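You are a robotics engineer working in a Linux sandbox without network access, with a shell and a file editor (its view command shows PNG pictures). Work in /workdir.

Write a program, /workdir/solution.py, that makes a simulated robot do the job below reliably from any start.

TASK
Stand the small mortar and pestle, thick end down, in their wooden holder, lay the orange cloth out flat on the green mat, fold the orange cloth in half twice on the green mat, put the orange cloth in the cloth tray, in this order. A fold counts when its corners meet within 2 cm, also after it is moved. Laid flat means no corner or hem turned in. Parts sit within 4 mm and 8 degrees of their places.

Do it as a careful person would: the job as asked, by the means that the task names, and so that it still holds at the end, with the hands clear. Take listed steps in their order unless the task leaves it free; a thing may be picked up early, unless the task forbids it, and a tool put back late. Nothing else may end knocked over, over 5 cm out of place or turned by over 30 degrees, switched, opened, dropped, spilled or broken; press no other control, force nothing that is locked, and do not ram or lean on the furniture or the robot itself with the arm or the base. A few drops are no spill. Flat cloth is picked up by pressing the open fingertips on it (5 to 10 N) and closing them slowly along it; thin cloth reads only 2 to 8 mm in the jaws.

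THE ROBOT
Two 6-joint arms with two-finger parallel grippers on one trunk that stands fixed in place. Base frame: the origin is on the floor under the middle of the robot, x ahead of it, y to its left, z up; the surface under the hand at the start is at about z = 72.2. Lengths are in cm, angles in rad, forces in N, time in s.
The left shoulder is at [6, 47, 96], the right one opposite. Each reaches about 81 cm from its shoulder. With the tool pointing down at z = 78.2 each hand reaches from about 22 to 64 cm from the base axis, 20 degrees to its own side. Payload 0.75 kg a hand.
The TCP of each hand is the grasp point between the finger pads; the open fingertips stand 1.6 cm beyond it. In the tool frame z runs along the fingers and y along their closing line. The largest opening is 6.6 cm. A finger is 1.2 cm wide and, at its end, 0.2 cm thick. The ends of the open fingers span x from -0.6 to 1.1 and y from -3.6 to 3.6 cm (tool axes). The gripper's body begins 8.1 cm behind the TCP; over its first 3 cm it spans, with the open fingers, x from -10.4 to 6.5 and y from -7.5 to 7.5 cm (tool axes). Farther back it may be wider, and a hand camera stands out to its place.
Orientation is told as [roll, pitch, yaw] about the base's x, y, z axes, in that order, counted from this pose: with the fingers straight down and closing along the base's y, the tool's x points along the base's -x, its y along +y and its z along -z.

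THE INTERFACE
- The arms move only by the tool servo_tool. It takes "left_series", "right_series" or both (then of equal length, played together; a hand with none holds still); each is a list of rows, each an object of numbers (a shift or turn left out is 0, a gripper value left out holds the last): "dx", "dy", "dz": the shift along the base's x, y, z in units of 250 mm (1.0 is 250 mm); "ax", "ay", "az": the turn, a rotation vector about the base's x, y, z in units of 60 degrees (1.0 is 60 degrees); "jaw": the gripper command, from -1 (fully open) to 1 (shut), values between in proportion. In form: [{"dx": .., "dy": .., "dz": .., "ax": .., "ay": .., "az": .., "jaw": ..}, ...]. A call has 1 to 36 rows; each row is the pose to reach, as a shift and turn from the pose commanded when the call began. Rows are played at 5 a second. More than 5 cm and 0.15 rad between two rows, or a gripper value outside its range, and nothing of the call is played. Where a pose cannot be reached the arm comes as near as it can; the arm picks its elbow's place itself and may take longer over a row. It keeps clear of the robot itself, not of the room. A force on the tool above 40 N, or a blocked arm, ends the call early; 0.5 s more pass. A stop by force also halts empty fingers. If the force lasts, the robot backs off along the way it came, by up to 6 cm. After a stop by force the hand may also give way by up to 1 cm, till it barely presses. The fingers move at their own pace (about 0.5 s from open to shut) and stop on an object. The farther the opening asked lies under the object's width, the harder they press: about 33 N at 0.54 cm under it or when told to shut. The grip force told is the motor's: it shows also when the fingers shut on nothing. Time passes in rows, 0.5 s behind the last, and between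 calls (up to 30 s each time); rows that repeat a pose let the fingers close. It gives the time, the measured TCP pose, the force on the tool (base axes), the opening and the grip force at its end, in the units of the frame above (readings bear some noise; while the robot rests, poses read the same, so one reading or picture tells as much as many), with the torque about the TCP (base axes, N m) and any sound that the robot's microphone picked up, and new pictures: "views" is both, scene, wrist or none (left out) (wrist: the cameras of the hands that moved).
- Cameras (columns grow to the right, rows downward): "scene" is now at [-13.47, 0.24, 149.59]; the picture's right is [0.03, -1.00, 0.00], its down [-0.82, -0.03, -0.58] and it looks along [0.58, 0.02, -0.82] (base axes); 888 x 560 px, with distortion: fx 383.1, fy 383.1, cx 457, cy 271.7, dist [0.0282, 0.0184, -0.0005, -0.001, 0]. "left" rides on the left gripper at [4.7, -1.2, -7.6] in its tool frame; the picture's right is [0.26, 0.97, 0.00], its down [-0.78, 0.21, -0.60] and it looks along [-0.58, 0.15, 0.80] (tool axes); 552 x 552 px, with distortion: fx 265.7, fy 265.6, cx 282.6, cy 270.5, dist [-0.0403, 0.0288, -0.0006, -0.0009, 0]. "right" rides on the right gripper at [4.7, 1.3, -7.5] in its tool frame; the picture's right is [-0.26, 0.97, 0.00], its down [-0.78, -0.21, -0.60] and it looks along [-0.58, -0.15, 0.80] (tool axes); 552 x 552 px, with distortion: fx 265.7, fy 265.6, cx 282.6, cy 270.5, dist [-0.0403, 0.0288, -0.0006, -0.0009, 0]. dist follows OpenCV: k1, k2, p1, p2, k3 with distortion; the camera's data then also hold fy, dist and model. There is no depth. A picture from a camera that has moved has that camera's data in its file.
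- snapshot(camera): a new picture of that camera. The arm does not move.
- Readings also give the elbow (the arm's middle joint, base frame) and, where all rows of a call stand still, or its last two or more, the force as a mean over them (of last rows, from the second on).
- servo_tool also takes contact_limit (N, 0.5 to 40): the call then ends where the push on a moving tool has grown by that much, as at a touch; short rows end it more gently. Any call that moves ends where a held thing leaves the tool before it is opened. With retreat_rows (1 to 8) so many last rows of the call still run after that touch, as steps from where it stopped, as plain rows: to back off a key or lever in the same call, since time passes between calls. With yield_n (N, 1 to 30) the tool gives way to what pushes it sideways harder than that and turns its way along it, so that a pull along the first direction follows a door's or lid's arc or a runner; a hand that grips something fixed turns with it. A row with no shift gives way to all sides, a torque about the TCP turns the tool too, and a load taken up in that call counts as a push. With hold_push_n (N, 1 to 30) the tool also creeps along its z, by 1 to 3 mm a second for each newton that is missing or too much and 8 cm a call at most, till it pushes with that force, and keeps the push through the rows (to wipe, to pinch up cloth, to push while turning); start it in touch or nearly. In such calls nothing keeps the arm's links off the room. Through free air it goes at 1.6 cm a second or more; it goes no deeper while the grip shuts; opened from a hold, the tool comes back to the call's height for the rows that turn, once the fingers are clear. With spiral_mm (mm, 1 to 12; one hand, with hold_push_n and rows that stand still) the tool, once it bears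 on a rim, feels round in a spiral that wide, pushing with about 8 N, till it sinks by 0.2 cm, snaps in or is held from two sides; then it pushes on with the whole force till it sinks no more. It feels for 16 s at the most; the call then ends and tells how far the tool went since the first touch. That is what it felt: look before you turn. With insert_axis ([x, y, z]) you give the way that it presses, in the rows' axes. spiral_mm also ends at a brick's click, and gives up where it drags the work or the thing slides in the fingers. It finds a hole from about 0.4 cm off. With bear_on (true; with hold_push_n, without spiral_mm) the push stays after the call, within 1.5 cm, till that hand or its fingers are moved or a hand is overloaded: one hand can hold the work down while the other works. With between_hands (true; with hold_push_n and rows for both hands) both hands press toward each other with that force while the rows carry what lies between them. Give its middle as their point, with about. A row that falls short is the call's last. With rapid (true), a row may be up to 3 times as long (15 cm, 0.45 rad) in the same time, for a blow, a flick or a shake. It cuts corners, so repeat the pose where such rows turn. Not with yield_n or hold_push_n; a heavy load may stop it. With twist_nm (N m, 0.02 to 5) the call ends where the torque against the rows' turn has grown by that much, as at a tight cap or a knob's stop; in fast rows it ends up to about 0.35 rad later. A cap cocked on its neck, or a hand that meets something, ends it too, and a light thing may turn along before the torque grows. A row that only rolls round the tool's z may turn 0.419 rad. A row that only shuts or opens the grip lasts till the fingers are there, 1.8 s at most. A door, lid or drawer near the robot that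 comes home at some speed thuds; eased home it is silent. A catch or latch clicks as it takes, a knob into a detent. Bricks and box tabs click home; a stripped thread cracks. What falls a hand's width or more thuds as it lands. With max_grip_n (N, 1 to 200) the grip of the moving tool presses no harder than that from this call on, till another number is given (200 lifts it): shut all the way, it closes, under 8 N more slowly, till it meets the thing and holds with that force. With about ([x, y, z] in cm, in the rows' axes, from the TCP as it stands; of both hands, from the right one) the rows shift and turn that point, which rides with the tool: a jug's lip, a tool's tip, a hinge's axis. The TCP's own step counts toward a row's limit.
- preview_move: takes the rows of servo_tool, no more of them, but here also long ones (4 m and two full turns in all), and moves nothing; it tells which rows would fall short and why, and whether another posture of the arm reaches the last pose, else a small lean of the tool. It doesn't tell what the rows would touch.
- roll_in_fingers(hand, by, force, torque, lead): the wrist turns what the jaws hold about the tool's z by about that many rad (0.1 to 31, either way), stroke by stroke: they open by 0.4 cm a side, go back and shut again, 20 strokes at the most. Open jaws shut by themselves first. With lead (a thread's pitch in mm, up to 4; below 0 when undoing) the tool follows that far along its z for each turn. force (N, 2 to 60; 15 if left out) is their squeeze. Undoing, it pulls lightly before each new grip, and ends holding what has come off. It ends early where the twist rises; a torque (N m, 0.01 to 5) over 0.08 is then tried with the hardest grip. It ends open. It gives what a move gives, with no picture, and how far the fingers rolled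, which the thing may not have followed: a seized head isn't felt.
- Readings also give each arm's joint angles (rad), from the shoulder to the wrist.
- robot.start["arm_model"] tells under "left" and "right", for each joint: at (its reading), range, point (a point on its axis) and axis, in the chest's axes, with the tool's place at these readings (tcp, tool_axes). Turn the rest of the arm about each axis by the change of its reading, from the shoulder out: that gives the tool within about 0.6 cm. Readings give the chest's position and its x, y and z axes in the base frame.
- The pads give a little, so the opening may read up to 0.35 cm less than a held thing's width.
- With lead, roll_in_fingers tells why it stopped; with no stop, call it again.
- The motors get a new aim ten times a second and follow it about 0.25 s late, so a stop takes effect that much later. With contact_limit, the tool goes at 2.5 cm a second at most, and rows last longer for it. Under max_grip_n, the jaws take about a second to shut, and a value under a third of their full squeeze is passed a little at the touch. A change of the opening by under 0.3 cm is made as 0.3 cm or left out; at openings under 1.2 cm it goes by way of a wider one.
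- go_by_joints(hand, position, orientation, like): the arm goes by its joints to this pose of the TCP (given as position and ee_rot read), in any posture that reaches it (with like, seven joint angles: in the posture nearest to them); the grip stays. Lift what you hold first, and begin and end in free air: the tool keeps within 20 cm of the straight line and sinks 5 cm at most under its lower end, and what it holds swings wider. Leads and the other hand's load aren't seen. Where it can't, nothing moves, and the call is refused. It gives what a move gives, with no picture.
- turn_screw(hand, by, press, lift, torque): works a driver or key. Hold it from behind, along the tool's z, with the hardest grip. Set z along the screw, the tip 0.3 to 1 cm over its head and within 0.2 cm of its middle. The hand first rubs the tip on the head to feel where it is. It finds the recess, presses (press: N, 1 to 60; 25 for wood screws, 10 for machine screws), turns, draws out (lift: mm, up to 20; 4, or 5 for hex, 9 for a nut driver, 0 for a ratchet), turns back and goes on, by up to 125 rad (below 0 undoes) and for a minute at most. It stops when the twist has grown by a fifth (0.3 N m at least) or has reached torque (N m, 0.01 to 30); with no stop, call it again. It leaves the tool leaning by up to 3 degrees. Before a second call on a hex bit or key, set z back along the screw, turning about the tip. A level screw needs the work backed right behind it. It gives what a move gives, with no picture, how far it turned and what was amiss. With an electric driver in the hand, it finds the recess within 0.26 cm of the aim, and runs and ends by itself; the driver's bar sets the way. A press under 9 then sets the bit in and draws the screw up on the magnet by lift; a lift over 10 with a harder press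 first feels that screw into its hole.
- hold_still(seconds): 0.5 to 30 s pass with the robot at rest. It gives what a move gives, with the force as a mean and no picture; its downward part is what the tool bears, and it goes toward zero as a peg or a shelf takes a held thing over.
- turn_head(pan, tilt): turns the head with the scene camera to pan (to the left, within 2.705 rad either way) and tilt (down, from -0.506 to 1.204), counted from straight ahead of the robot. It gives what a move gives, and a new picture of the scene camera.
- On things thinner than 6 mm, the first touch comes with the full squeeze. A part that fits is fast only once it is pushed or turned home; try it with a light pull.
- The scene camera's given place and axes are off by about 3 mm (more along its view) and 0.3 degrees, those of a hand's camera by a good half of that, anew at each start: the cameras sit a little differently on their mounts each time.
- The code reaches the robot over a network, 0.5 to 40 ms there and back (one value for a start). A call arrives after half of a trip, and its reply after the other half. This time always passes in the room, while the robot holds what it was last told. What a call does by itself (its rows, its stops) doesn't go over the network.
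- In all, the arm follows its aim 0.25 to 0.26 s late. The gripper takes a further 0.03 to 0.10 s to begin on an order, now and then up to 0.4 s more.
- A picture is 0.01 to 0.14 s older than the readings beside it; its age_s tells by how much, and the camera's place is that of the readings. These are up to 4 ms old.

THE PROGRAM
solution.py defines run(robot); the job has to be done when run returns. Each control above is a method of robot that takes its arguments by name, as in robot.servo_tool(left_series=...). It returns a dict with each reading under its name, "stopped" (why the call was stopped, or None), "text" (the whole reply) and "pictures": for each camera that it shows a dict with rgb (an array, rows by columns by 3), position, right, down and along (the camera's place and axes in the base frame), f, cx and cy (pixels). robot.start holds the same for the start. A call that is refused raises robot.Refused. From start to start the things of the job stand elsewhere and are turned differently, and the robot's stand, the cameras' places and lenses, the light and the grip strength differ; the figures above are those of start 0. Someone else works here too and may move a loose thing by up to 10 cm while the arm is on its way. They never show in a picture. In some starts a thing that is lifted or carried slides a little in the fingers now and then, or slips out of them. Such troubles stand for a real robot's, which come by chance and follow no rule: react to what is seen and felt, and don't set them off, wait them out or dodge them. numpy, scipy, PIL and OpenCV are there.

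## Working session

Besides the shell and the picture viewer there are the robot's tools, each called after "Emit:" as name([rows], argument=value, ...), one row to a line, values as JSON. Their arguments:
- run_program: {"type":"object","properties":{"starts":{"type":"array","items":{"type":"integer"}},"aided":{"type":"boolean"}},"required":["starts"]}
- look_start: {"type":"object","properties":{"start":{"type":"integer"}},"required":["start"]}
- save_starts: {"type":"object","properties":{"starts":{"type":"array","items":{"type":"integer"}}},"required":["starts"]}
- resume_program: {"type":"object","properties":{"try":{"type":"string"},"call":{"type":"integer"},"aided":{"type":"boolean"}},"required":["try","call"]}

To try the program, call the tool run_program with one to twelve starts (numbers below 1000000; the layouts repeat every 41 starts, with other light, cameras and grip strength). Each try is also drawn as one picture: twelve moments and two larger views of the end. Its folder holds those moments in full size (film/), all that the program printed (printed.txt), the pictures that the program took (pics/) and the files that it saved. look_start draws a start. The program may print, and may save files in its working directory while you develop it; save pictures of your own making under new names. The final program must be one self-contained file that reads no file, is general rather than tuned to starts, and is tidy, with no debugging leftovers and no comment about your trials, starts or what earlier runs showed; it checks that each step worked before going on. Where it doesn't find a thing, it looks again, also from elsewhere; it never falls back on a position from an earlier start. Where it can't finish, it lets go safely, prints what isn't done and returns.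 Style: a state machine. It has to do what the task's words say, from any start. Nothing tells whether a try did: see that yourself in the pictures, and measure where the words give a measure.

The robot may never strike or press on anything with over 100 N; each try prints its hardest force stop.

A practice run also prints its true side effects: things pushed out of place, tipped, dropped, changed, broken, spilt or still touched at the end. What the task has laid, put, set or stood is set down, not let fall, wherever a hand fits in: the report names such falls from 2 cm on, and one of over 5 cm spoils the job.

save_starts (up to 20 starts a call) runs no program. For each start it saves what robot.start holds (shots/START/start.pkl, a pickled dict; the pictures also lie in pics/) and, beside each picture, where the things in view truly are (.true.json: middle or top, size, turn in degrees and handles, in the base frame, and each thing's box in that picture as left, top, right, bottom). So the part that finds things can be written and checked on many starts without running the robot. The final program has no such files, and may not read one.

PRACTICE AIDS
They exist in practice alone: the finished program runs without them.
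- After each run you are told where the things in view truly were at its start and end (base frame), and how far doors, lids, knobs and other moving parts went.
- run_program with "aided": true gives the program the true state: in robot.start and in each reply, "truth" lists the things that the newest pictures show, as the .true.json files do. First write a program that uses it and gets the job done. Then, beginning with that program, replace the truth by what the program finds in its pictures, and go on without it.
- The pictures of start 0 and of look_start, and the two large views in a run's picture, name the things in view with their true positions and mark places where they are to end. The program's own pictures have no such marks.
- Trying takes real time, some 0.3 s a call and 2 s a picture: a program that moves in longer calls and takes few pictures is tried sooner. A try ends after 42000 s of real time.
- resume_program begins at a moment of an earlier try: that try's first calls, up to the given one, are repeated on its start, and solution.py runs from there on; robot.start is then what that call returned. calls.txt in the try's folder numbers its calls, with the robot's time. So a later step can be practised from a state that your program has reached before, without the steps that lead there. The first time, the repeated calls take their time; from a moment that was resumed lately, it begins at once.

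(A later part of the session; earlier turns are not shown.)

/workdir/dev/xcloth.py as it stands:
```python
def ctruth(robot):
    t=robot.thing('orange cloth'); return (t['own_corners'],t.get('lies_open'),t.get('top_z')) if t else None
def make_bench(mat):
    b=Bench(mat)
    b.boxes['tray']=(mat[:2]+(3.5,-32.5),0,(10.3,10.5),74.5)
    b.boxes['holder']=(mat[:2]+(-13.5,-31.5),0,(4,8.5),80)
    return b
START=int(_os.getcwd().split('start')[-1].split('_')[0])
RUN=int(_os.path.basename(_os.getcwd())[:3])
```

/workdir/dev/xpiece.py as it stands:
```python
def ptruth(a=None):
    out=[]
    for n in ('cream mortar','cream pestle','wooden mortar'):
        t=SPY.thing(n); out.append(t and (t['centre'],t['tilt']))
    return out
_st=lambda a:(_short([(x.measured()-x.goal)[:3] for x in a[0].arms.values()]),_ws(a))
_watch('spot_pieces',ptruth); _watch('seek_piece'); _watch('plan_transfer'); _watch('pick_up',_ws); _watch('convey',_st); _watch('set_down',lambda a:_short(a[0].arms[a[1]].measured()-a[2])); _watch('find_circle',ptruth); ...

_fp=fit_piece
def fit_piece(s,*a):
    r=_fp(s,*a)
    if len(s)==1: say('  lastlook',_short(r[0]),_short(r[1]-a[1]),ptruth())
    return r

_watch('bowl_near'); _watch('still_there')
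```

```bash
cd /workdir && cat src/10_core.py src/30_bench.py
```

```text
from functools import partial
from itertools import product

import cv2
import numpy as np
from scipy.ndimage import gaussian_filter1d
from scipy.optimize import least_squares, minimize
from scipy.spatial.transform import Rotation

cv2.setNumThreads(1)

# Lengths are in cm and angles in rad, in the base frame.
MAT_Z = 72.2
TABLE_Z = 72.0
MAT_HALF = np.array([20.0, 21.0])
MAT_LINE_INSET = 0.85
DECK_X = 18.0
DECK_Z = 84.3
AHEAD = np.array([1.0, 0.0])
UP = np.array([0.0, 0.0, 1.0])

HANDS = ("left", "right")
SIDE = {"left": 1.0, "right": -1.0}
OTHER = {"left": "right", "right": "left"}
FULL_OPENING = 6.6
FINGERTIP = np.array([0.3, 0.0, 1.6])
FINGER_OUTLINE = np.array([[0.53, 4.5, 1.6], [0.84, 3.3, 1.6], [-0.15, 3.3, 1.6], [-1.46, 4.0, 1.6]])
FINGERS_DOWN = np.diag([-1.0, 1.0, -1.0])
JOINT_FRICTION = np.array([0.0028, 0.005, 0.0075, 0.003, 0.003, 0.003])
SHOULDER_FRICTION_PER_CM = 0.00017
SHOULDER_SAG_PER_CM = 0.0003
ROW_TIME = 0.2
ROW_FIELDS = ("dx", "dy", "dz", "ax", "ay", "az", "jaw")
ROW_UNITS = np.repeat([25.0, np.pi / 3, -FULL_OPENING / 2], [3, 3, 1])
MAX_ROWS = 36


class Trouble(Exception):
    """A step did not come out as intended."""


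# What the geometry raises over a picture that makes no sense.
MISREADINGS = (ValueError, IndexError, cv2.error)


# ---------------------------------------------------------------- geometry

def turn(vector):
    return cv2.Rodrigues(np.asarray(vector, float))[0]


def turn_between(new, old):
    return Rotation.from_matrix(new @ old.T).as_rotvec()


def norm(vectors):
    return np.linalg.norm(vectors, axis=-1)


def unit(vectors):
    return vectors / (norm(vectors)[..., None] + 1e-9)


def heading(angle):
    return np.stack([np.cos(angle), np.sin(angle)], -1)


def bearing(vectors):
    return np.arctan2(vectors[..., 1], vectors[..., 0])


def left_of(vectors):
    return np.stack([-vectors[..., 1], vectors[..., 0]], -1)


def turned(vectors, angle):
    return vectors * np.cos(angle) + left_of(vectors) * np.sin(angle)


def wrap(angle, period=2 * np.pi):
    return (angle + period / 2) % period - period / 2


def pose(xy, z, yaw=0.0, lean=(0.0, 0.0)):
    """Place of the point between the fingertips, yaw, and the way the fingers lean from straight down."""
    return np.array([xy[0], xy[1], z, yaw, lean[0], lean[1]], float)


def raised(base, by):
    return base + pose((0, 0), by)


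def shifted(base, by, lean=(0.0, 0.0)):
    return base + pose(by, 0, 0, lean)


def backed_off(base, by):
    return base - by * np.r_[tool_axes(base)[:, 2], 0, 0, 0]


def tool_axes(hand_pose):
    return turn([hand_pose[5], -hand_pose[4], 0]) @ turn([0, 0, hand_pose[3]]) @ FINGERS_DOWN


# ---------------------------------------------------------------- cameras and arms

class View:
    """A picture with the best known pose of its camera."""

    def __init__(self, picture):
        self.rgb = np.ascontiguousarray(picture["rgb"])
        self.place = np.array(picture["position"], float)
        axes = np.column_stack([picture["right"], picture["down"], picture["along"]])
        self.axes = Rotation.from_matrix(axes).as_matrix()
        self.focal = np.array([picture["f"], picture.get("fy", picture["f"])], float)
        self.middle = np.array([picture["cx"], picture["cy"]], float)
        self.distortion = np.array(picture.get("dist", np.zeros(5)), float)
        self.tool = None

    def rays(self, pixels):
        """Directions through pixels, in the camera's axes."""
        ideal = (np.asarray(pixels, float).reshape(-1, 1, 2) - self.middle) / self.focal
        flat = cv2.undistortPoints(ideal, np.eye(3), self.distortion).reshape(-1, 2)
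        return np.column_stack([flat, np.ones(len(flat))])

    def on_plane(self, pixels, z):
        rays = self.rays(pixels) @ self.axes.T
        return self.place[:2] + rays[:, :2] * ((z - self.place[2]) / np.minimum(rays[:, 2], -1e-3))[:, None]

    def pixels(self, points):
        local = (np.asarray(points, float) - self.place) @ self.axes
        depth = np.maximum(local[..., 2], 1e-3)
        x, y = np.clip(local[..., 0] / depth, -3, 3), np.clip(local[..., 1] / depth, -3, 3)
        k1, k2, p1, p2, k3 = self.distortion
        r2 = x * x + y * y
        radial = 1 + r2 * (k1 + r2 * (k2 + r2 * k3))
        u = x * radial + 2 * p1 * x * y + p2 * (r2 + 2 * x * x)
        v = y * radial + p1 * (r2 + 2 * y * y) + 2 * p2 * x * y
        return np.stack([u, v], -1) * self.focal + self.middle


class Arm:
    """Kinematics of one arm, with the faults that make it differ from its readings."""

    # Joint offsets, base shift, base tilt, link stretch, camera shift, camera turn.
    FAULT_SPREAD = np.repeat([0.04, 0.25, 0.005, 0.12, 0.2, 0.003], [6, 3, 2, 2, 3, 3])
    NO_FAULTS = np.zeros(len(FAULT_SPREAD))

    def __init__(self, hand, start):
        model = start["arm_model"][hand]
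        chest = np.array(start["chest position"], float)
        self.hand = hand
        self.used = [i for i, axis in enumerate(model["axis"]) if any(axis)]
        self.axis = unit(np.array(model["axis"], float)[self.used])
        self.point = np.array(model["point"], float)[self.used] + chest
        self.at = np.array(model["at"], float)[self.used]
        self.limits = np.array(model["range"], float)[self.used]
        self.tcp = np.array(model["tcp"], float) + chest
        self.axes = Rotation.from_matrix(np.array(model["tool_axes"], float).T).as_matrix()
        self.shoulder = self.point[1]
        self.faults = self.NO_FAULTS.copy()
        self.drift = np.zeros(6)
        self.read(start)
        camera = View(start["pictures"][hand])
        place, axes, _ = self.chain(self.joints, self.NO_FAULTS)
        self.mount = axes.T @ (camera.place - place), axes.T @ camera.axes
        self.goal = self.measured(0.0)
        self.opening = FULL_OPENING
        self.anchor(self.joints)

    def chain(self, joints, faults):
        """TCP, tool axes and Jacobian."""
        axes, shift = np.eye(3), np.zeros(3)
        hinges, pivots = np.empty((6, 3)), np.empty((6, 3))
        for i, angle in enumerate(joints + faults[:6] - self.at):
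            hinges[i], pivots[i] = axes @ self.axis[i], axes @ self.point[i] + shift
            axes = axes @ turn(self.axis[i] * angle)
            shift = pivots[i] - axes @ self.point[i]
        place = axes @ self.tcp + shift
        jacobian = np.vstack([np.cross(hinges, place - pivots).T, hinges.T])
        place = place + faults[11:13] @ unit(pivots[[2, 4]] - pivots[[1, 2]])
        tilt = turn([faults[9], faults[10], 0])
        return pivots[0] + faults[6:9] + tilt @ (place - pivots[0]), tilt @ axes @ self.axes, jacobian

    def solve(self, place, axes, joints, faults):
        """Joint angles near the given ones for a tool pose."""
        weight = np.repeat([1.0, 20.0], 3)
        for _ in range(40):
            at, now, jacobian = self.chain(joints, faults)
            miss = np.r_[place - at, turn_between(axes, now)] * weight
            if norm(miss) < 0.01:
                break
            jacobian = jacobian * weight[:, None]
            step = np.linalg.solve(jacobian.T @ jacobian + 0.5 * np.eye(6), jacobian.T @ miss)
            joints = joints + step / max(1.0, np.abs(step).max() / 0.3)
        return joints, norm(miss)

    def joints_for(self, hand_pose, near):
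        axes = tool_axes(hand_pose)
        joints, miss = self.solve(hand_pose[:3] - axes @ FINGERTIP, axes, near, self.faults)
        if miss > 0.3 or np.any(joints < self.limits[:, 0]) or np.any(joints > self.limits[:, 1]):
            raise Trouble(f"the {self.hand} hand cannot reach {hand_pose.round(1)}")
        return joints

    def reaches(self, hand_pose):
        """Whether the arm is neither stretched, nor at the shoulder's end, nor straight at the wrist in this pose."""
        upper, fore = norm(self.point[[2, 4]] - self.point[[1, 2]])
        fingers = tool_axes(hand_pose)[:, 2]
        wrist = hand_pose[:3] - (norm(self.tcp - self.point[4]) + FINGERTIP[2]) * fingers - self.shoulder
        span = norm(wrist)
        if span > upper + fore - 2.2:
            return False
        rise = np.arcsin(wrist[2] / span)
        rise += np.arccos(np.clip((upper ** 2 + span ** 2 - fore ** 2) / (2 * upper * span), -1, 1))
        forearm = unit(wrist - upper * np.r_[np.cos(rise) * unit(wrist[:2]), np.sin(rise)])
        across = np.r_[left_of(unit(wrist[:2])), 0]
        return rise > 0.21 and np.cross(across, forearm) @ fingers + 0.6 * abs(across @ fingers) > 0.2

    def can_take(self, hand_pose):
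        """Whether the arm comes to this pose in its usual posture, clear of the joints' ends."""
        if not self.reaches(hand_pose):
            return False
        swing = -SIDE[self.hand] * bearing(self.outward(hand_pose))
        usual = np.array([swing, 0.6, 1.5, 0.0, 0.9, swing + SIDE[self.hand] * hand_pose[3]])
        try:
            joints = self.joints_for(hand_pose, usual)
        except Trouble:
            return False
        return abs(joints[3]) < 2.0 and 0.15 < joints[4] < self.limits[4, 1] - 0.1 and abs(joints[5]) < 2.9

    def outward(self, xy):
        return unit(np.asarray(xy[:2], float) - self.shoulder[:2])

    def within_reach(self, hand_pose):
        """The pose with the fingers leaning away from the shoulder, or toward it, as far as the reach calls for."""
        for lean in sorted(0.03 * np.arange(-25, 40), key=abs):
            leaning = shifted(hand_pose, (0, 0), lean * self.outward(hand_pose))
            if self.reaches(leaning):
                return leaning
        raise Trouble(f"the {self.hand} hand cannot reach {hand_pose[:3].round(1)}")

    def read(self, reply):
        axes = Rotation.from_euler("xyz", reply[self.hand + "_ee_rot"]).as_matrix() @ FINGERS_DOWN
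        joints = np.array(reply[self.hand + "_joint angles"], float)[self.used]
        self.joints, _ = self.solve(np.array(reply[self.hand + "_position"]), axes, joints, self.NO_FAULTS)
        self.width = reply[self.hand + "_grip_width"]
        self.force = np.array(reply[self.hand + "_contact_force"], float)

    def measured(self, near_yaw=None):
        """The pose that the hand has truly come to."""
        near_yaw = self.goal[3] if near_yaw is None else near_yaw
        place, axes, _ = self.chain(self.joints, self.faults)
        tip = place + axes @ FINGERTIP
        lean = unit(axes[:2, 2]) * np.arccos(np.clip(-axes[2, 2], -1, 1))
        upright = turn([-lean[1], lean[0], 0]) @ axes @ FINGERS_DOWN
        return pose(tip, tip[2], near_yaw + wrap(bearing(upright[:, 0]) - near_yaw), lean)

    def camera(self, joints, faults):
        place, axes, _ = self.chain(joints, faults)
        return place + axes @ (self.mount[0] + faults[13:16]), axes @ turn(faults[16:19]) @ self.mount[1]

    def lag(self, joints):
        """How far friction and weight keep each joint from its command."""
        place, axes, _ = self.chain(joints, self.NO_FAULTS)
        lever = norm((place - 15 * axes[:, 2] - self.shoulder)[:2]) * np.eye(6)[1]
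        return JOINT_FRICTION + SHOULDER_FRICTION_PER_CM * lever, SHOULDER_SAG_PER_CM * lever

    def command(self, joints):
        """The pose to command for the arm to come to these joints."""
        friction, sag = self.lag(joints)
        return self.chain(joints + friction * self.drift - sag, self.NO_FAULTS)[:2]

    def anchor(self, wanted):
        """Takes it that the arm, sent to the wanted joints, has come to rest in free air."""
        self.drift = np.clip(self.drift + (wanted - self.joints) / self.lag(self.joints)[0], -1, 1)
        self.aim = self.command(self.joints)

    def halt(self):
        """After a stop the robot commands the pose that it measures."""
        self.goal = self.measured()
        self.aim = self.chain(self.joints, self.NO_FAULTS)[:2]

    def commands(self, poses, pressing=False):
        joints = self.joints
        for hand_pose in poses:
            before, joints = joints, self.joints_for(hand_pose, joints)
            if not pressing:
                self.drift = np.clip(self.drift + (joints - before) / 0.001, -1, 1)
            yield self.command(joints)


class Rig:
    """Moves the hands through true poses and takes pictures."""

    def __init__(self, robot):
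        self.robot = robot
        self.arms = {hand: Arm(hand, robot.start) for hand in HANDS}
        self.scene_shift = np.zeros(3)

    def look(self, camera):
        reply = self.robot.snapshot(camera=camera)
        view = View(reply["pictures"][camera])
        if camera == "scene":
            view.place += self.scene_shift
        else:
            arm = self.arms[camera]
            if camera + "_position" in reply:
                arm.read(reply)
            view.place, view.axes = arm.camera(arm.joints, arm.faults)
            view.tool = arm.chain(arm.joints, arm.faults)[:2]
        return view

    def move(self, paths, speed=20.0, openings=None, touching=False, least_time=0.0, **options):
        """Takes hands through their waypoints together; returns why it was stopped, or None."""
        paths = {hand: np.vstack([self.arms[hand].goal, path]) for hand, path in paths.items()}
        longest = max(map(len, paths.values()))
        paths = {hand: np.pad(path, ((0, longest - len(path)), (0, 0)), "edge") for hand, path in paths.items()}
        steps = np.array([np.diff(path, axis=0) for path in paths.values()])
        spans = np.maximum(norm(steps[..., :3]) / speed, norm(steps[..., 3:]) / 0.62).max(0) + 1e-6
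        knots = np.r_[0, np.cumsum(spans)]
        count = int(np.ceil(max(knots[-1] + min(knots[-1], 0.4), least_time) / ROW_TIME))
        pace = np.minimum(np.minimum(np.arange(1, count + 1), np.arange(count, 0, -1)), 3)
        times = np.cumsum(pace) / pace.sum() * knots[-1]
        tracks = {}
        for hand, path in paths.items():
            poses = np.column_stack([np.interp(times, knots, column) for column in path.T])
            arm = self.arms[hand]
            widths = np.linspace(arm.opening, (openings or {}).get(hand, arm.opening), count + 1)[1:]
            tracks[hand] = [(*aim, width) for aim, width in zip(arm.commands(poses, "hold_push_n" in options), widths)]
        stopped = self.play(tracks, **options)
        for hand, path in paths.items():
            arm = self.arms[hand]
            if not stopped:
                arm.goal = path[-1]
                if not touching:
                    arm.anchor(arm.joints_for(arm.goal, arm.joints))
        return stopped

    def play(self, tracks, **options):
        """Sends tracks of (place, axes, opening) in as many calls and rows as the robot's limits ask for."""
        arms = [self.arms[hand] for hand in tracks]
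        ahead = list(zip(*tracks.values()))
        while ahead:
            rows = [np.array([np.r_[np.zeros(6), arm.opening] for arm in arms])]
            while ahead and len(rows) <= MAX_ROWS - 3 and norm(rows[-1][:, 3:6]).max() < 2.6:
                reached = ahead.pop(0)
                row = np.array([np.r_[place - arm.aim[0], turn_between(axes, arm.aim[1]), opening]
                                for arm, (place, axes, opening) in zip(arms, reached)])
                step = row - rows[-1]
                parts = 1 + int(max(norm(step[:, :3]).max() / 4.9, norm(step[:, 3:6]).max() / 0.147))
                rows += list(np.linspace(rows[-1], row, parts + 1)[1:])
            values = np.array(rows[1:]) / ROW_UNITS + np.eye(7)[6]
            reply = self.robot.servo_tool(**options, **{
                arm.hand + "_series": [dict(zip(ROW_FIELDS, row)) for row in values[:, i].tolist()]
                for i, arm in enumerate(arms)})
            for arm, (place, axes, opening) in zip(arms, reached):
                arm.aim, arm.opening = (place, axes), opening
            for arm in self.arms.values():
                arm.read(reply)
            if reply["stopped"] or "out of reach" in reply["text"]:
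                for arm in arms:
                    arm.halt()
                return reply["stopped"] or "a hand fell short"
        return None

    def allows(self, hand, poses):
        """Whether the robot lets a hand go through these poses, for all it knows of its own body."""
        arm, rows = self.arms[hand], []
        joints = arm.joints
        for hand_pose in poses:
            joints = arm.joints_for(hand_pose, joints)
            place, axes = arm.command(joints)
            row = np.r_[place - arm.aim[0], turn_between(axes, arm.aim[1])] / ROW_UNITS[:6]
            rows.append(dict(zip(ROW_FIELDS, row.tolist() + [-1])))
        return "short by" not in self.robot.preview_move(**{hand + "_series": rows})["text"]

    def grip(self, openings, steps=1, **options):
        """Moves only the fingers."""
        tracks = {}
        for hand, opening in openings.items():
            arm = self.arms[hand]
            tracks[hand] = [(*arm.aim, width) for width in np.linspace(arm.opening, opening, steps + 1)[1:]]
        return self.play(tracks, **options)

    def settle(self, hands, within=0.15):
        """Works off what is left between the hands and their goals."""
        for _ in range(4):
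            off = [hand for hand in hands if norm((self.arms[hand].measured() - self.arms[hand].goal)[:3]) > within]
            if not off:
                return
            self.move({hand: self.arms[hand].goal for hand in off})

    def wait(self, seconds):
        reply = self.robot.hold_still(seconds=seconds)
        for arm in self.arms.values():
            arm.read(reply)


# ---------------------------------------------------------------- room for the hands

def hand_points(hand_pose, opening):
    """Points on the outside of a hand: fingers, rail, camera and the bracket opposite it."""
    half = opening / 2
    side = [(x, half + 0.3, 1.6) for x in (-0.5, 1.1)] + [(x, half + 0.9, -1.0) for x in (-1.0, 1.3)]
    side += [(x, half + 2.2, -7.0) for x in (-1.5, 1.5)] + [(x, 7.5, z) for x in (-2, 2) for z in (-8.1, -10)]
    side += [(6.5, 3, -8.1), (5.5, 3, -6.8), (6.5, 3, -12), (-10.4, 2.5, -9), (-10.4, 2.5, -13), (-6, 2.5, -9)]
    points = np.vstack([side, np.array(side) * (1, -1, 1)])
    return hand_pose[:3] + (points - FINGERTIP) @ tool_axes(hand_pose).T


def hands_apart(poses):
    first, second = (hand_points(hand_pose, FULL_OPENING) for hand_pose in poses)
    return norm(first[:, None] - second).min() > 4.5 and (first.mean(0) - second.mean(0))[:2] @ (poses[0] - poses[1])[:2] > 0


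class Bench:
    """What is known to stand on the table, as boxes of middle, yaw, half sizes and top."""

    def __init__(self, mat):
        self.mat = mat
        self.boxes = {"mat": (mat[:2], mat[2], MAT_HALF, 0.0)}
        self.seated = set()

    def gap(self, name, xy):
        """How far places lie outside a thing's box."""
        if name not in self.boxes:
            return np.full(np.shape(xy)[:-1], np.inf)
        middle, yaw, half, _ = self.boxes[name]
        return (np.abs(turned(np.asarray(xy)[..., :2] - middle, -yaw)) - half).max(-1)

    def covers(self, name, xy, margin):
        return self.gap(name, xy) < margin

    def floor(self, xy):
        """The height at which things stand in these places."""
        height = np.where(self.covers("mat", xy, 0), MAT_Z, TABLE_Z)
        for name, level in (("holder", HOLDER_FLOOR), ("tray", TRAY_FLOOR)):
            height = np.where(self.covers(name, xy, 0), level, height)
        return height

    def seat(self, piece):
        """Where the foot of a piece stands in the holder."""
        middle, yaw = self.boxes["holder"][:2]
        return np.r_[middle + piece.seat_offset * heading(yaw), HOLDER_FLOOR]

    def circle_at(self, piece):
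        """The circle that shows at a piece's seat."""
        return piece.top_circle if piece in self.seated else piece.seat_circle

    def seat_seen(self, piece, xy):
        middle, *rest = self.boxes["holder"]
        self.boxes["holder"] = (middle + xy - self.seat(piece)[:2], *rest)

    def skyline(self, places, margin, ignoring):
        """Heights along a way that clear everything near it, with one rise and one fall."""
        tops = np.max([self.covers(name, places, margin) * box[3] for name, box in self.boxes.items() if name != ignoring],
                      0, initial=MAT_Z)
        return np.minimum(np.maximum.accumulate(tops), np.maximum.accumulate(tops[::-1])[::-1])

    def has_room(self, hand_pose, opening, ignoring=("cloth",), spare=0.0):
        points = hand_points(hand_pose, opening)
        x, _, z = points.T
        blocked = (x < DECK_X + spare) & (z < DECK_Z)
        blocked |= x > self.mat[0] + MAT_HALF[0] + np.where(z < MAT_Z + 4, 4, 6.5) - spare
        blocked |= (z < MAT_Z + 1.5) & (norm(points - hand_pose[:3]) > 7)
        for name, box in self.boxes.items():
            if name not in ignoring:
                blocked |= self.covers(name, points, 0.7 + spare) & (z < box[3] + 0.7)
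        return not blocked.any()


def parked(hand):
    return pose((28, 44 * SIDE[hand]), 98, -0.3 * SIDE[hand])


def reachable(rig, paths):
    return {hand: [rig.arms[hand].within_reach(each) for each in np.atleast_2d(path)] for hand, path in paths.items()}


def travel(rig, paths, **options):
    """A move that nothing should stop."""
    stopped = rig.move(reachable(rig, paths), **options)
    if stopped:
        raise Trouble(stopped)


def holds(rig, hand, least_width=0.06):
    return rig.arms[hand].opening == 0 and rig.arms[hand].width > least_width


def withdraw(rig, hands=HANDS):
    """Takes open hands up and out of the scene camera's view."""
    paths = {}
    for hand in hands:
        now = rig.arms[hand].goal
        if norm(now - parked(hand)) > 0.5:
            paths[hand] = [backed_off(now, np.clip(82 - now[2], 0, 9)), parked(hand)]
    if paths:
        travel(rig, paths)
```

```bash
cd /workdir && cat src/50_cloth.py
```

```text
# ---------------------------------------------------------------- seeing the cloth

CLOTH_SIDE = 31.2


def warmth(view):
    """How orange each pixel is: below zero on the mat, about zero on grey, and -1 where it is as dark as a finger."""
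    red, green, blue = channels(view)
    warm = np.log(red * red / (green * blue)).astype(np.float32)
    vivid = red[(warm > 0.9) & (red > 110)]
    level = np.median(vivid) if len(vivid) > 200 else 180.0
    return np.where((warm < 0) | (red > level * np.interp(warm, (0.5, 1.5), (0.7, 0.4))), np.maximum(warm, -0.9), -1)


def cloth_outline(view, bench, around=None, z=MAT_Z + 0.2):
    """Outline of the largest orange patch on the table, or round one place, as if it lay at the given height."""
    middle, half, step = (bench.mat[:2] + (1, 7), (26, 53), 0.2) if around is None else (around, (8, 8), 0.1)
    grid = grid_round(middle, half, step, z)
    mask = sample(warmth(view), view.pixels(grid)) > np.where(bench.covers("mat", grid, -1.5), 0.15, 0.52)
    mask &= ~bench.covers("holder", grid, 1.5)
    found = outlines(cv2.morphologyEx(mask.astype(np.uint8), cv2.MORPH_CLOSE, disk(2)), 10 / step ** 2)
    if not found:
        return None
    return resampled(gaussian_filter1d(found[0] * step + grid[0, 0, :2], 1, axis=0, mode="wrap"))


def area_of(outline):
    return cv2.contourArea(outline.astype(np.float32))


def inner_angles(outline, reach=4.0):
    steps = int(reach / OUTLINE_STEP)
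    return (bearing(np.roll(outline, steps, 0) - outline) - bearing(np.roll(outline, -steps, 0) - outline)) % (2 * np.pi)


def tips_of(outline):
    """Indices of the outline's pointed places."""
    angles = gaussian_filter1d(inner_angles(outline, 3.0), 1, mode="wrap")
    sharpest = np.min([np.roll(angles, k) for k in range(-8, 9)], 0)
    return np.nonzero((angles <= sharpest) & (angles < 2.6))[0]


def depth_inside(outline, points):
    contour = outline.astype(np.float32)
    return np.array([cv2.pointPolygonTest(contour, point, True) for point in np.asarray(points, float).tolist()])


def places_inside(outline, margin, step):
    low, high = outline.min(0), outline.max(0)
    places = np.mgrid[low[0]:high[0]:step, low[1]:high[1]:step].reshape(2, -1).T
    return places[depth_inside(outline, places) > margin]


def shading(view, outline):
    """A function that tells how much darker than its level parts the cloth looks in given places."""
    red = channels(view)[0]

    def brightness(places):
        return sample(red, view.pixels(np.insert(places, 2, MAT_Z + 0.2, axis=-1)))

    level = np.percentile(brightness(places_inside(outline, 0.5, 0.8)), 65)
    return lambda places: 1 - brightness(places) / level


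def likely_hems(outline, shade):
    """Stretches between tips: how unlike a whole hem, or else a diagonal, each looks, its ends, and the angles there."""
    angles = inner_angles(outline)
    for first, second in product(tips_of(outline), repeat=2):
        ends, at_ends = outline[[first, second]], angles[[first, second]]
        inward, length = left_of(unit(ends[1] - ends[0])), norm(ends[1] - ends[0])
        between = np.roll(outline, -first, 0)[:(second - first) % len(outline) + 1]
        offsets = np.abs((between - ends[0]) @ inward)
        if length > 14 and max(offsets[12], offsets[-13]) < 2.2:
            rounded = np.clip(shade(between[6:-6] + 0.5 * inward).mean() - 0.06, 0, 0.1)
            as_hem = 0.06 * abs(length - CLOTH_SIDE) + 0.2 * max(0, length - CLOTH_SIDE - 1)
            as_hem += 0.8 * np.abs(at_ends - 1.62).sum() + 0.3 * offsets.max() + 10 * rounded
            yield min(as_hem, 1.8 + 0.1 * max(0, 38 - length) + 0.1 * offsets.max()), ends, at_ends


def rectangle_of(outline):
    """Near right, far right, far left and near left corner of the four lines that an outline follows."""
    angle = wrap(np.radians(cv2.minAreaRect(outline.astype(np.float32))[2]), np.pi / 2)
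    lines = []
    for normal in turned(MAT_NORMALS, angle):
        out, along = outline @ normal, outline @ left_of(normal)
        central = np.abs(2 * along - along.max() - along.min()) < 0.8 * np.ptp(along)
        lines.append(fit_line(outline[central & (out > out.max() - 0.3 * np.ptp(out))]))
    return np.array([crossing(lines[i - 1], lines[i]) for i in range(4)])


def side_lengths(corners):
    return norm(np.roll(corners, -1, 0) - corners)


def forward_of(corners):
    return unit(corners[1] + corners[2] - corners[0] - corners[3])


def tucks_of(outline, shade, darkest):
    """Where a nearly square cloth is turned in or up: the place that it should reach, the way there, and how far."""
    corners = rectangle_of(outline)
    lengths, middle = side_lengths(corners), corners.mean(0)
    ways = unit(np.roll(corners, -1, 0) - corners)
    shares = np.linspace(0.05, 0.95, 5)
    hems = [corners[i] + np.outer(shares * lengths[i], ways[i]) for i in range(4)]
    unevenness = [shade(hems[i] + np.arange(0.5, 4, 0.25)[:, None, None] * left_of(ways[i])).std(0).sum() for i in range(4)]
    for i in np.argsort(unevenness)[::-1]:
        missing = CLOTH_SIDE - np.interp(shares, (0, 1), lengths[[i - 1, i - 3]])
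        if missing.max() > 1.4:
            out = -left_of(ways[i])
            return [(place + short * out, out, short) for place, short in zip(hems[i], missing) if short > 0.8]
    places = places_inside(outline, 0.5, 0.25)
    dark = places[(shade(places) > darkest) & (depth_inside(outline, places) < 4)]
    tucks = []
    for corner, depth in zip(corners, depth_inside(outline, corners)):
        near = norm(dark - corner) < 7
        if depth < -1.2 or near.sum() > 6:
            tucks.append((corner, unit(corner - middle), max(1.5, -depth)))
        dark = dark[~near]
    return tucks + [(place, -left_of(way), 1.5) for hem, way in zip(hems, ways) for place in hem[1:-1]
                    if np.sum(norm(dark - place) < 4) > 15]


def tip_near(view, bench, xy):
    """The cloth's tip near a place, seen from close by, or None."""
    outline = cloth_outline(view, bench, xy)
    tips = [] if outline is None else [i for i in tips_of(outline) if norm(outline[i] - xy) < 4]
    if not tips:
        return None
    angles = inner_angles(outline)
    best = min(tips, key=lambda i: norm(outline[i] - xy) + 2 * angles[i])
    sides = [fit_line(np.roll(outline, -best, 0)[way * np.arange(4, 15)]) for way in (1, -1)]
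    sharp = crossing(*sides)
    return sharp if norm(sharp - outline[best]) < 1.0 else outline[best]


def edge_depths(view, corner, normals):
    """How far inside either side of a corner the thin shadow of a layer's edge runs."""
    step = 0.05
    depths = grid_round(np.full(2, 2.5), (3, 3), step, 0.0)[..., :2]
    pixels = view.pixels(np.insert(corner - depths @ normals, 2, MAT_Z + 0.3, axis=-1))
    cloth = cv2.erode((sample(warmth(view), pixels) > 0.15).astype(np.uint8), disk(5))
    level = cv2.GaussianBlur(sample(np.log(channels(view, 0.5)[0]), pixels), (0, 0), 1.0)
    slope = np.stack(np.gradient(level, step)[::-1], -1) * cloth[..., None]
    offsets, found = grid_round(np.zeros(2), (1.5, 1.5), step, 0.0)[..., :2], np.zeros(2)
    for way in heading(np.linspace(-0.3, np.pi / 2 + 0.3, 22)):
        narrow, wide = (np.exp(-(offsets @ way / width) ** 2 - (offsets @ left_of(way)) ** 2) for width in (0.06, 0.35))
        edges = cv2.filter2D(slope @ way, -1, narrow / narrow.sum() - wide / wide.sum()) > 0.22
        found[way.argmax()] = depths[edges][:, way.argmax()].max(initial=found[way.argmax()])
    return found


def corner_outline(view, bench, corners, i):
    """The outline round a corner in a close picture, the ways out of its two sides, and where these sides cross."""
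    normals = unit(corners[i] - corners[[i - 1, i - 3]])
    outline = cloth_outline(view, bench, corners[i])
    if outline is None or norm(outline - corners[i]).min() > 4:
        raise Trouble("a corner of the cloth is missing")
    near = outline[norm(outline - corners[i]) < 4.5]
    return near, normals, np.linalg.solve(normals, (near @ normals.T).max(0))


def corner_turned_in(view, bench, corners, i):
    near, _, outer = corner_outline(view, bench, corners, i)
    return norm(near - outer).min() > 1.15


def layer_ends(view, bench, corners, i):
    """The places at a corner where a close picture shows layers to end; the last is that of the top layer."""
    near, normals, outer = corner_outline(view, bench, corners, i)
    tips = near[np.argmax(near @ (normals + 0.35 * normals[::-1]).T, 0)]
    return np.vstack([tips, outer - edge_depths(view, outer, normals) @ normals])


def corner_gap(ends, covered):
    """How far apart the layers' ends lie, among themselves and from a corner that was seen before they covered it."""
    gap = norm(ends[:, None] - ends).max()
    return gap if covered is None else max(gap, norm(ends - covered).max() - 0.4)
```

```bash
cd /workdir && cat dev/b; cat dev/e34.py; wc dev/harness.py dev/xcloth.py dev/xjob.py dev/xpiece.py; cat dev/xjob.py
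```

```text
#!/bin/bash
cd /workdir; dev/build.sh dev/xcloth.py dev/xjob.py dev/xpiece.py dev/e34.py "$@"
DEV_STATES=int(_os.environ.get('N',62)); DEV_REAL=3300
def _step(self,state):
    checkpoint((self,state.__name__),state.__name__)
    SPY.states=SPY.__dict__.get('states',0)+1
    if state.__name__ in('draw_out','spread','find_piece') and (SPY.states>DEV_STATES or _tm.time()-SPY.t0>DEV_REAL): say('CUT'); return None
    try: return state()
    except (Trouble,SPY.Refused,*MISREADINGS) as e:
        say('TROUBLE',type(e).__name__,e,'@',' '.join(f.name for f in _tb.extract_tb(e.__traceback__) if f.name not in('g','_step'))); self.troubles.append((state,str(e))); self.rig.look('scene')
        return self.recover
Job.step=_step
def drive(job,state):
    while state: state=job.step(state)
def main(robot):
    job=Job(robot); job.work(); say('NOTDONE',job.not_done())
  57  202 2824 dev/harness.py
   9   19  402 dev/xcloth.py
  47  196 2468 dev/xjob.py
  15   45  737 dev/xpiece.py
 128  462 6431 total
import functools as _ft
def _short(x):
    if isinstance(x,np.ndarray): return x.round(2).ravel().tolist() if x.size<13 else f'<{len(x)}>'
    if isinstance(x,(list,tuple)): return [_short(y) for y in x] if len(x)<9 else '..'
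    if isinstance(x,Piece): return x.name
    if isinstance(x,dict): return {_short(k):_short(y) for k,y in x.items()}
    if isinstance(x,(float,np.floating)): return round(float(x),2)
    if isinstance(x,Pinch): return ('P',x.hand[0],_short(x.spot),_short(x.out),_short(x.lean),x.facing)
    if isinstance(x,(Rig,Bench,View,Job)): return ''
    return getattr(x,'__name__',x)
def _watch(name,after=None):
    f=globals()[name]
    def g(*a,**k):
        r=f(*a,**k); say(' ',name,*[_short(x) for x in a if not isinstance(x,dict)],'->',_short(r),after(a) if after else ''); return r
    globals()[name]=g
_ws=lambda a:[x.width for x in a[0].arms.values()]
def _rel(rig,hand):
    t=ctruth(SPY)
    if not t: return None
    m=rig.arms[hand].measured(); d=np.array(t[0])-m[:3]; i=np.argmin(norm(d))
    return (int(i),(d[i]@tool_axes(m)).round(1).tolist()) if norm(d[i])<8 else None
_rels=lambda a:[(h[0],a[0].arms[h].width,_rel(a[0],h)) for h in a[1]]
_watch('tip_near'); _watch('slip_out',lambda a:ctruth(SPY)); _watch('left_behind'); _watch('twirl'); _watch('iron'); _watch('slide'); _watch('take_hems'); _watch('carry',_rels)
_watch('work_fingers',lambda a:(_rels(a),[round(p.__self__.bite,2) for p in a[1].values() if hasattr(p,'__self__')]))
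_see=Job.see_cloth
def _see2(self,*a,**k):
    o=_see(self,*a,**k); m=''
    try: c=rectangle_of(o); m=_short([side_lengths(c),depth_inside(o,c)])
    except Exception: pass
    say('LOOK',round(area_of(o)),m,ctruth(SPY)); return o
Job.see_cloth=_see2
_watch('tucks_of')
def probe(rig):
    for n in (8,3,200):
        rig.grip(dict.fromkeys(HANDS,0.0),steps=4,max_grip_n=n); say('probe',n,_ws([rig]))
def pairs(c):
    c=np.array(c); o=np.argsort(c[:,2],kind='stable'); out=[]
    for i in o:
        j=next(j for j in o if norm(c[i]-c[j])<9)
        if j!=i: out.append((int(i),int(j),*(c[i]-c[j]).round(1).tolist()))
    return out,round(float(max(norm(a-b) for a in c for b in c if norm(a-b)<9)),1)
def _see3(self,*a):
    o=_see2(self,*a); t=ctruth(SPY)
    if t and t[1]<0.6 and t[2]<75.5: say('PAIRS',*pairs(t[0]))
    return o
Job.see_cloth=_see3
_watch('layer_ends'); _watch('corner_gap',lambda a:ctruth(SPY) and pairs(ctruth(SPY)[0])); _watch('corner_turned_in',lambda a:ctruth(SPY))
```

```bash
cd /workdir && cat dev/harness.py dev/xcloth.py; grep -h " carry " runs/08[35]_*/log.txt | grep -o "('[lr]', [-0-9.]*" | awk '{print $2}' | sort -n | uniq -c | head -14 | tr '\n' ';'; echo; grep -h -i "probe" runs/*/log.txt | head; sed -n 1,3p runs/085_start94/trace.txt | cut -c1-300
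```

```text
# ---- development harness
import pickle as _pk, time as _tm, os as _os, glob as _gl, builtins as _bi, traceback as _tb
np.set_printoptions(precision=2, suppress=True, linewidth=200)
class Spy:
    def __init__(s, robot):
        s._r=robot; s.start=robot.start; s.Refused=robot.Refused; s.n=0; s.last=robot.start; s.truth=robot.start.get('truth')
        s.f=open('log.txt','w'); s.t0=_tm.time(); _os.makedirs('v',exist_ok=True); s.rig=None
    def say(s,*a):
        _bi.print(f"[{s.n} t={s.last.get('time_s',0):.0f} r={_tm.time()-s.t0:.0f}]",*a,file=s.f,flush=True)
    def __getattr__(s,name):
        def call(**kw):
            s.n+=1
            rep=getattr(s._r,name)(**kw); s.last={**s.last,'truth':None,**rep}
            if rep.get('truth'): s.truth=rep['truth']
            if rep.get('stopped'): s.say('STOPPED',rep['stopped'])
            for l in rep['text'].split('\n'):
                if not l.startswith(('taken','stopped in','stops so','time_s','left_','right_','chest','head','left joints','right joints')) and l.strip(): s.say('TEXT',l[:200])
            with open('trace.txt','a') as f:
                _bi.print(s.n,name,rep.get('time_s'),*[f"| {h[0]} {rep.get(h+'_position')} F{rep.get(h+'_contact_force')} w{rep.get(h+'_grip_width')}" for h in HANDS if h+'_series' in kw],kw.get('camera',''),file=f)
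            return rep
        return call
    def thing(s,name):
        return next((t for t in (s.truth or []) if name in t['name']),None)
SPY=None
NOTHING=None
def say(*a):
    if SPY: SPY.say(*a)
_look=Rig.look
def _spy_look(self,camera):
    v=_look(self,camera)
    d=dict(v.__dict__); d['rgb']=cv2.imencode('.png',v.rgb[...,::-1],[cv2.IMWRITE_PNG_COMPRESSION,1])[1]
    d['truth']=SPY.last.get('truth'); d['hands']={h:(a.measured(),a.width) for h,a in self.arms.items()}
    _pk.dump(d,open(f'v/{SPY.n:03d}_{camera}.pkl','wb'))
    return v
Rig.look=_spy_look
class _P(_pk.Pickler):
    def persistent_id(s,o):
        if isinstance(o,Spy): return 'SPY'
        if '<locals>' in getattr(o,'__qualname__',''): return 'NOTHING'
        if isinstance(o,Piece): return o.name.upper()
        if isinstance(o,type) and globals().get(o.__name__) is o and o.__module__==Rig.__module__: return o.__name__
class _U(_pk.Unpickler):
    def persistent_load(s,k): return globals()[k]
def _key(rep): return '%s_%s_%s'%(*[ '%.0f'%sum(x*w for x,w in zip(rep[h+'_position'],(1,1,1))) for h in HANDS], '%.3f'%rep['head pan, tilt'][0])
def checkpoint(obj,tag):
    _os.makedirs('ck',exist_ok=True)
    _P(open(f'ck/{SPY.n:03d}.pkl','wb')).dump(obj); say('checkpoint',tag)
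def restore(path):
    return _U(open(path,'rb')).load()
def run(robot):
    global SPY
    SPY=Spy(robot)
    try: main(SPY)
    except Exception:
        say(_tb.format_exc()[-900:]); _bi.print(_tb.format_exc()[-90:])
    say('end')
def ctruth(robot):
    t=robot.thing('orange cloth'); return (t['own_corners'],t.get('lies_open'),t.get('top_z')) if t else None
def make_bench(mat):
    b=Bench(mat)
    b.boxes['tray']=(mat[:2]+(3.5,-32.5),0,(10.3,10.5),74.5)
    b.boxes['holder']=(mat[:2]+(-13.5,-31.5),0,(4,8.5),80)
    return b
START=int(_os.getcwd().split('start')[-1].split('_')[0])
RUN=int(_os.path.basename(_os.getcwd())[:3])
      2 0.07;      4 0.1;      5 0.11;      7 0.12;     12 0.13;     13 0.14;     35 0.15;     32 0.16;     91 0.17;     99 0.18;     76 0.19;     77 0.2;     52 0.21;     91 0.22;
    s=pose((32,12),z,yaw,(lean,0)); probe('left',s,s-pose((12,0),0))
  File "solution.py", line 608, in probe
[9 t=324 r=43] probe 8 [0.24, 0.24]
[10 t=325 r=47] probe 3 [0.28, 0.24]
[11 t=326 r=50] probe 200 [0.21, 0.24]
[11 t=340 r=40] probe 8 [0.2, 0.27]
[12 t=341 r=44] probe 3 [0.2, 0.28]
[13 t=342 r=48] probe 200 [0.15, 0.2]
[9 t=324 r=58] probe 8 [0.21, 0.17]
[10 t=325 r=63] probe 3 [0.24, 0.21]
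1 servo_tool 3.4 | l [28.31, 43.93, 99.6] F[6.0, -1.2, 1.5] w6.6 | r [28.15, -43.95, 99.55] F[6.1, 1.3, 0.6] w6.6 
2 turn_head 4.5 
3 snapshot None scene
```

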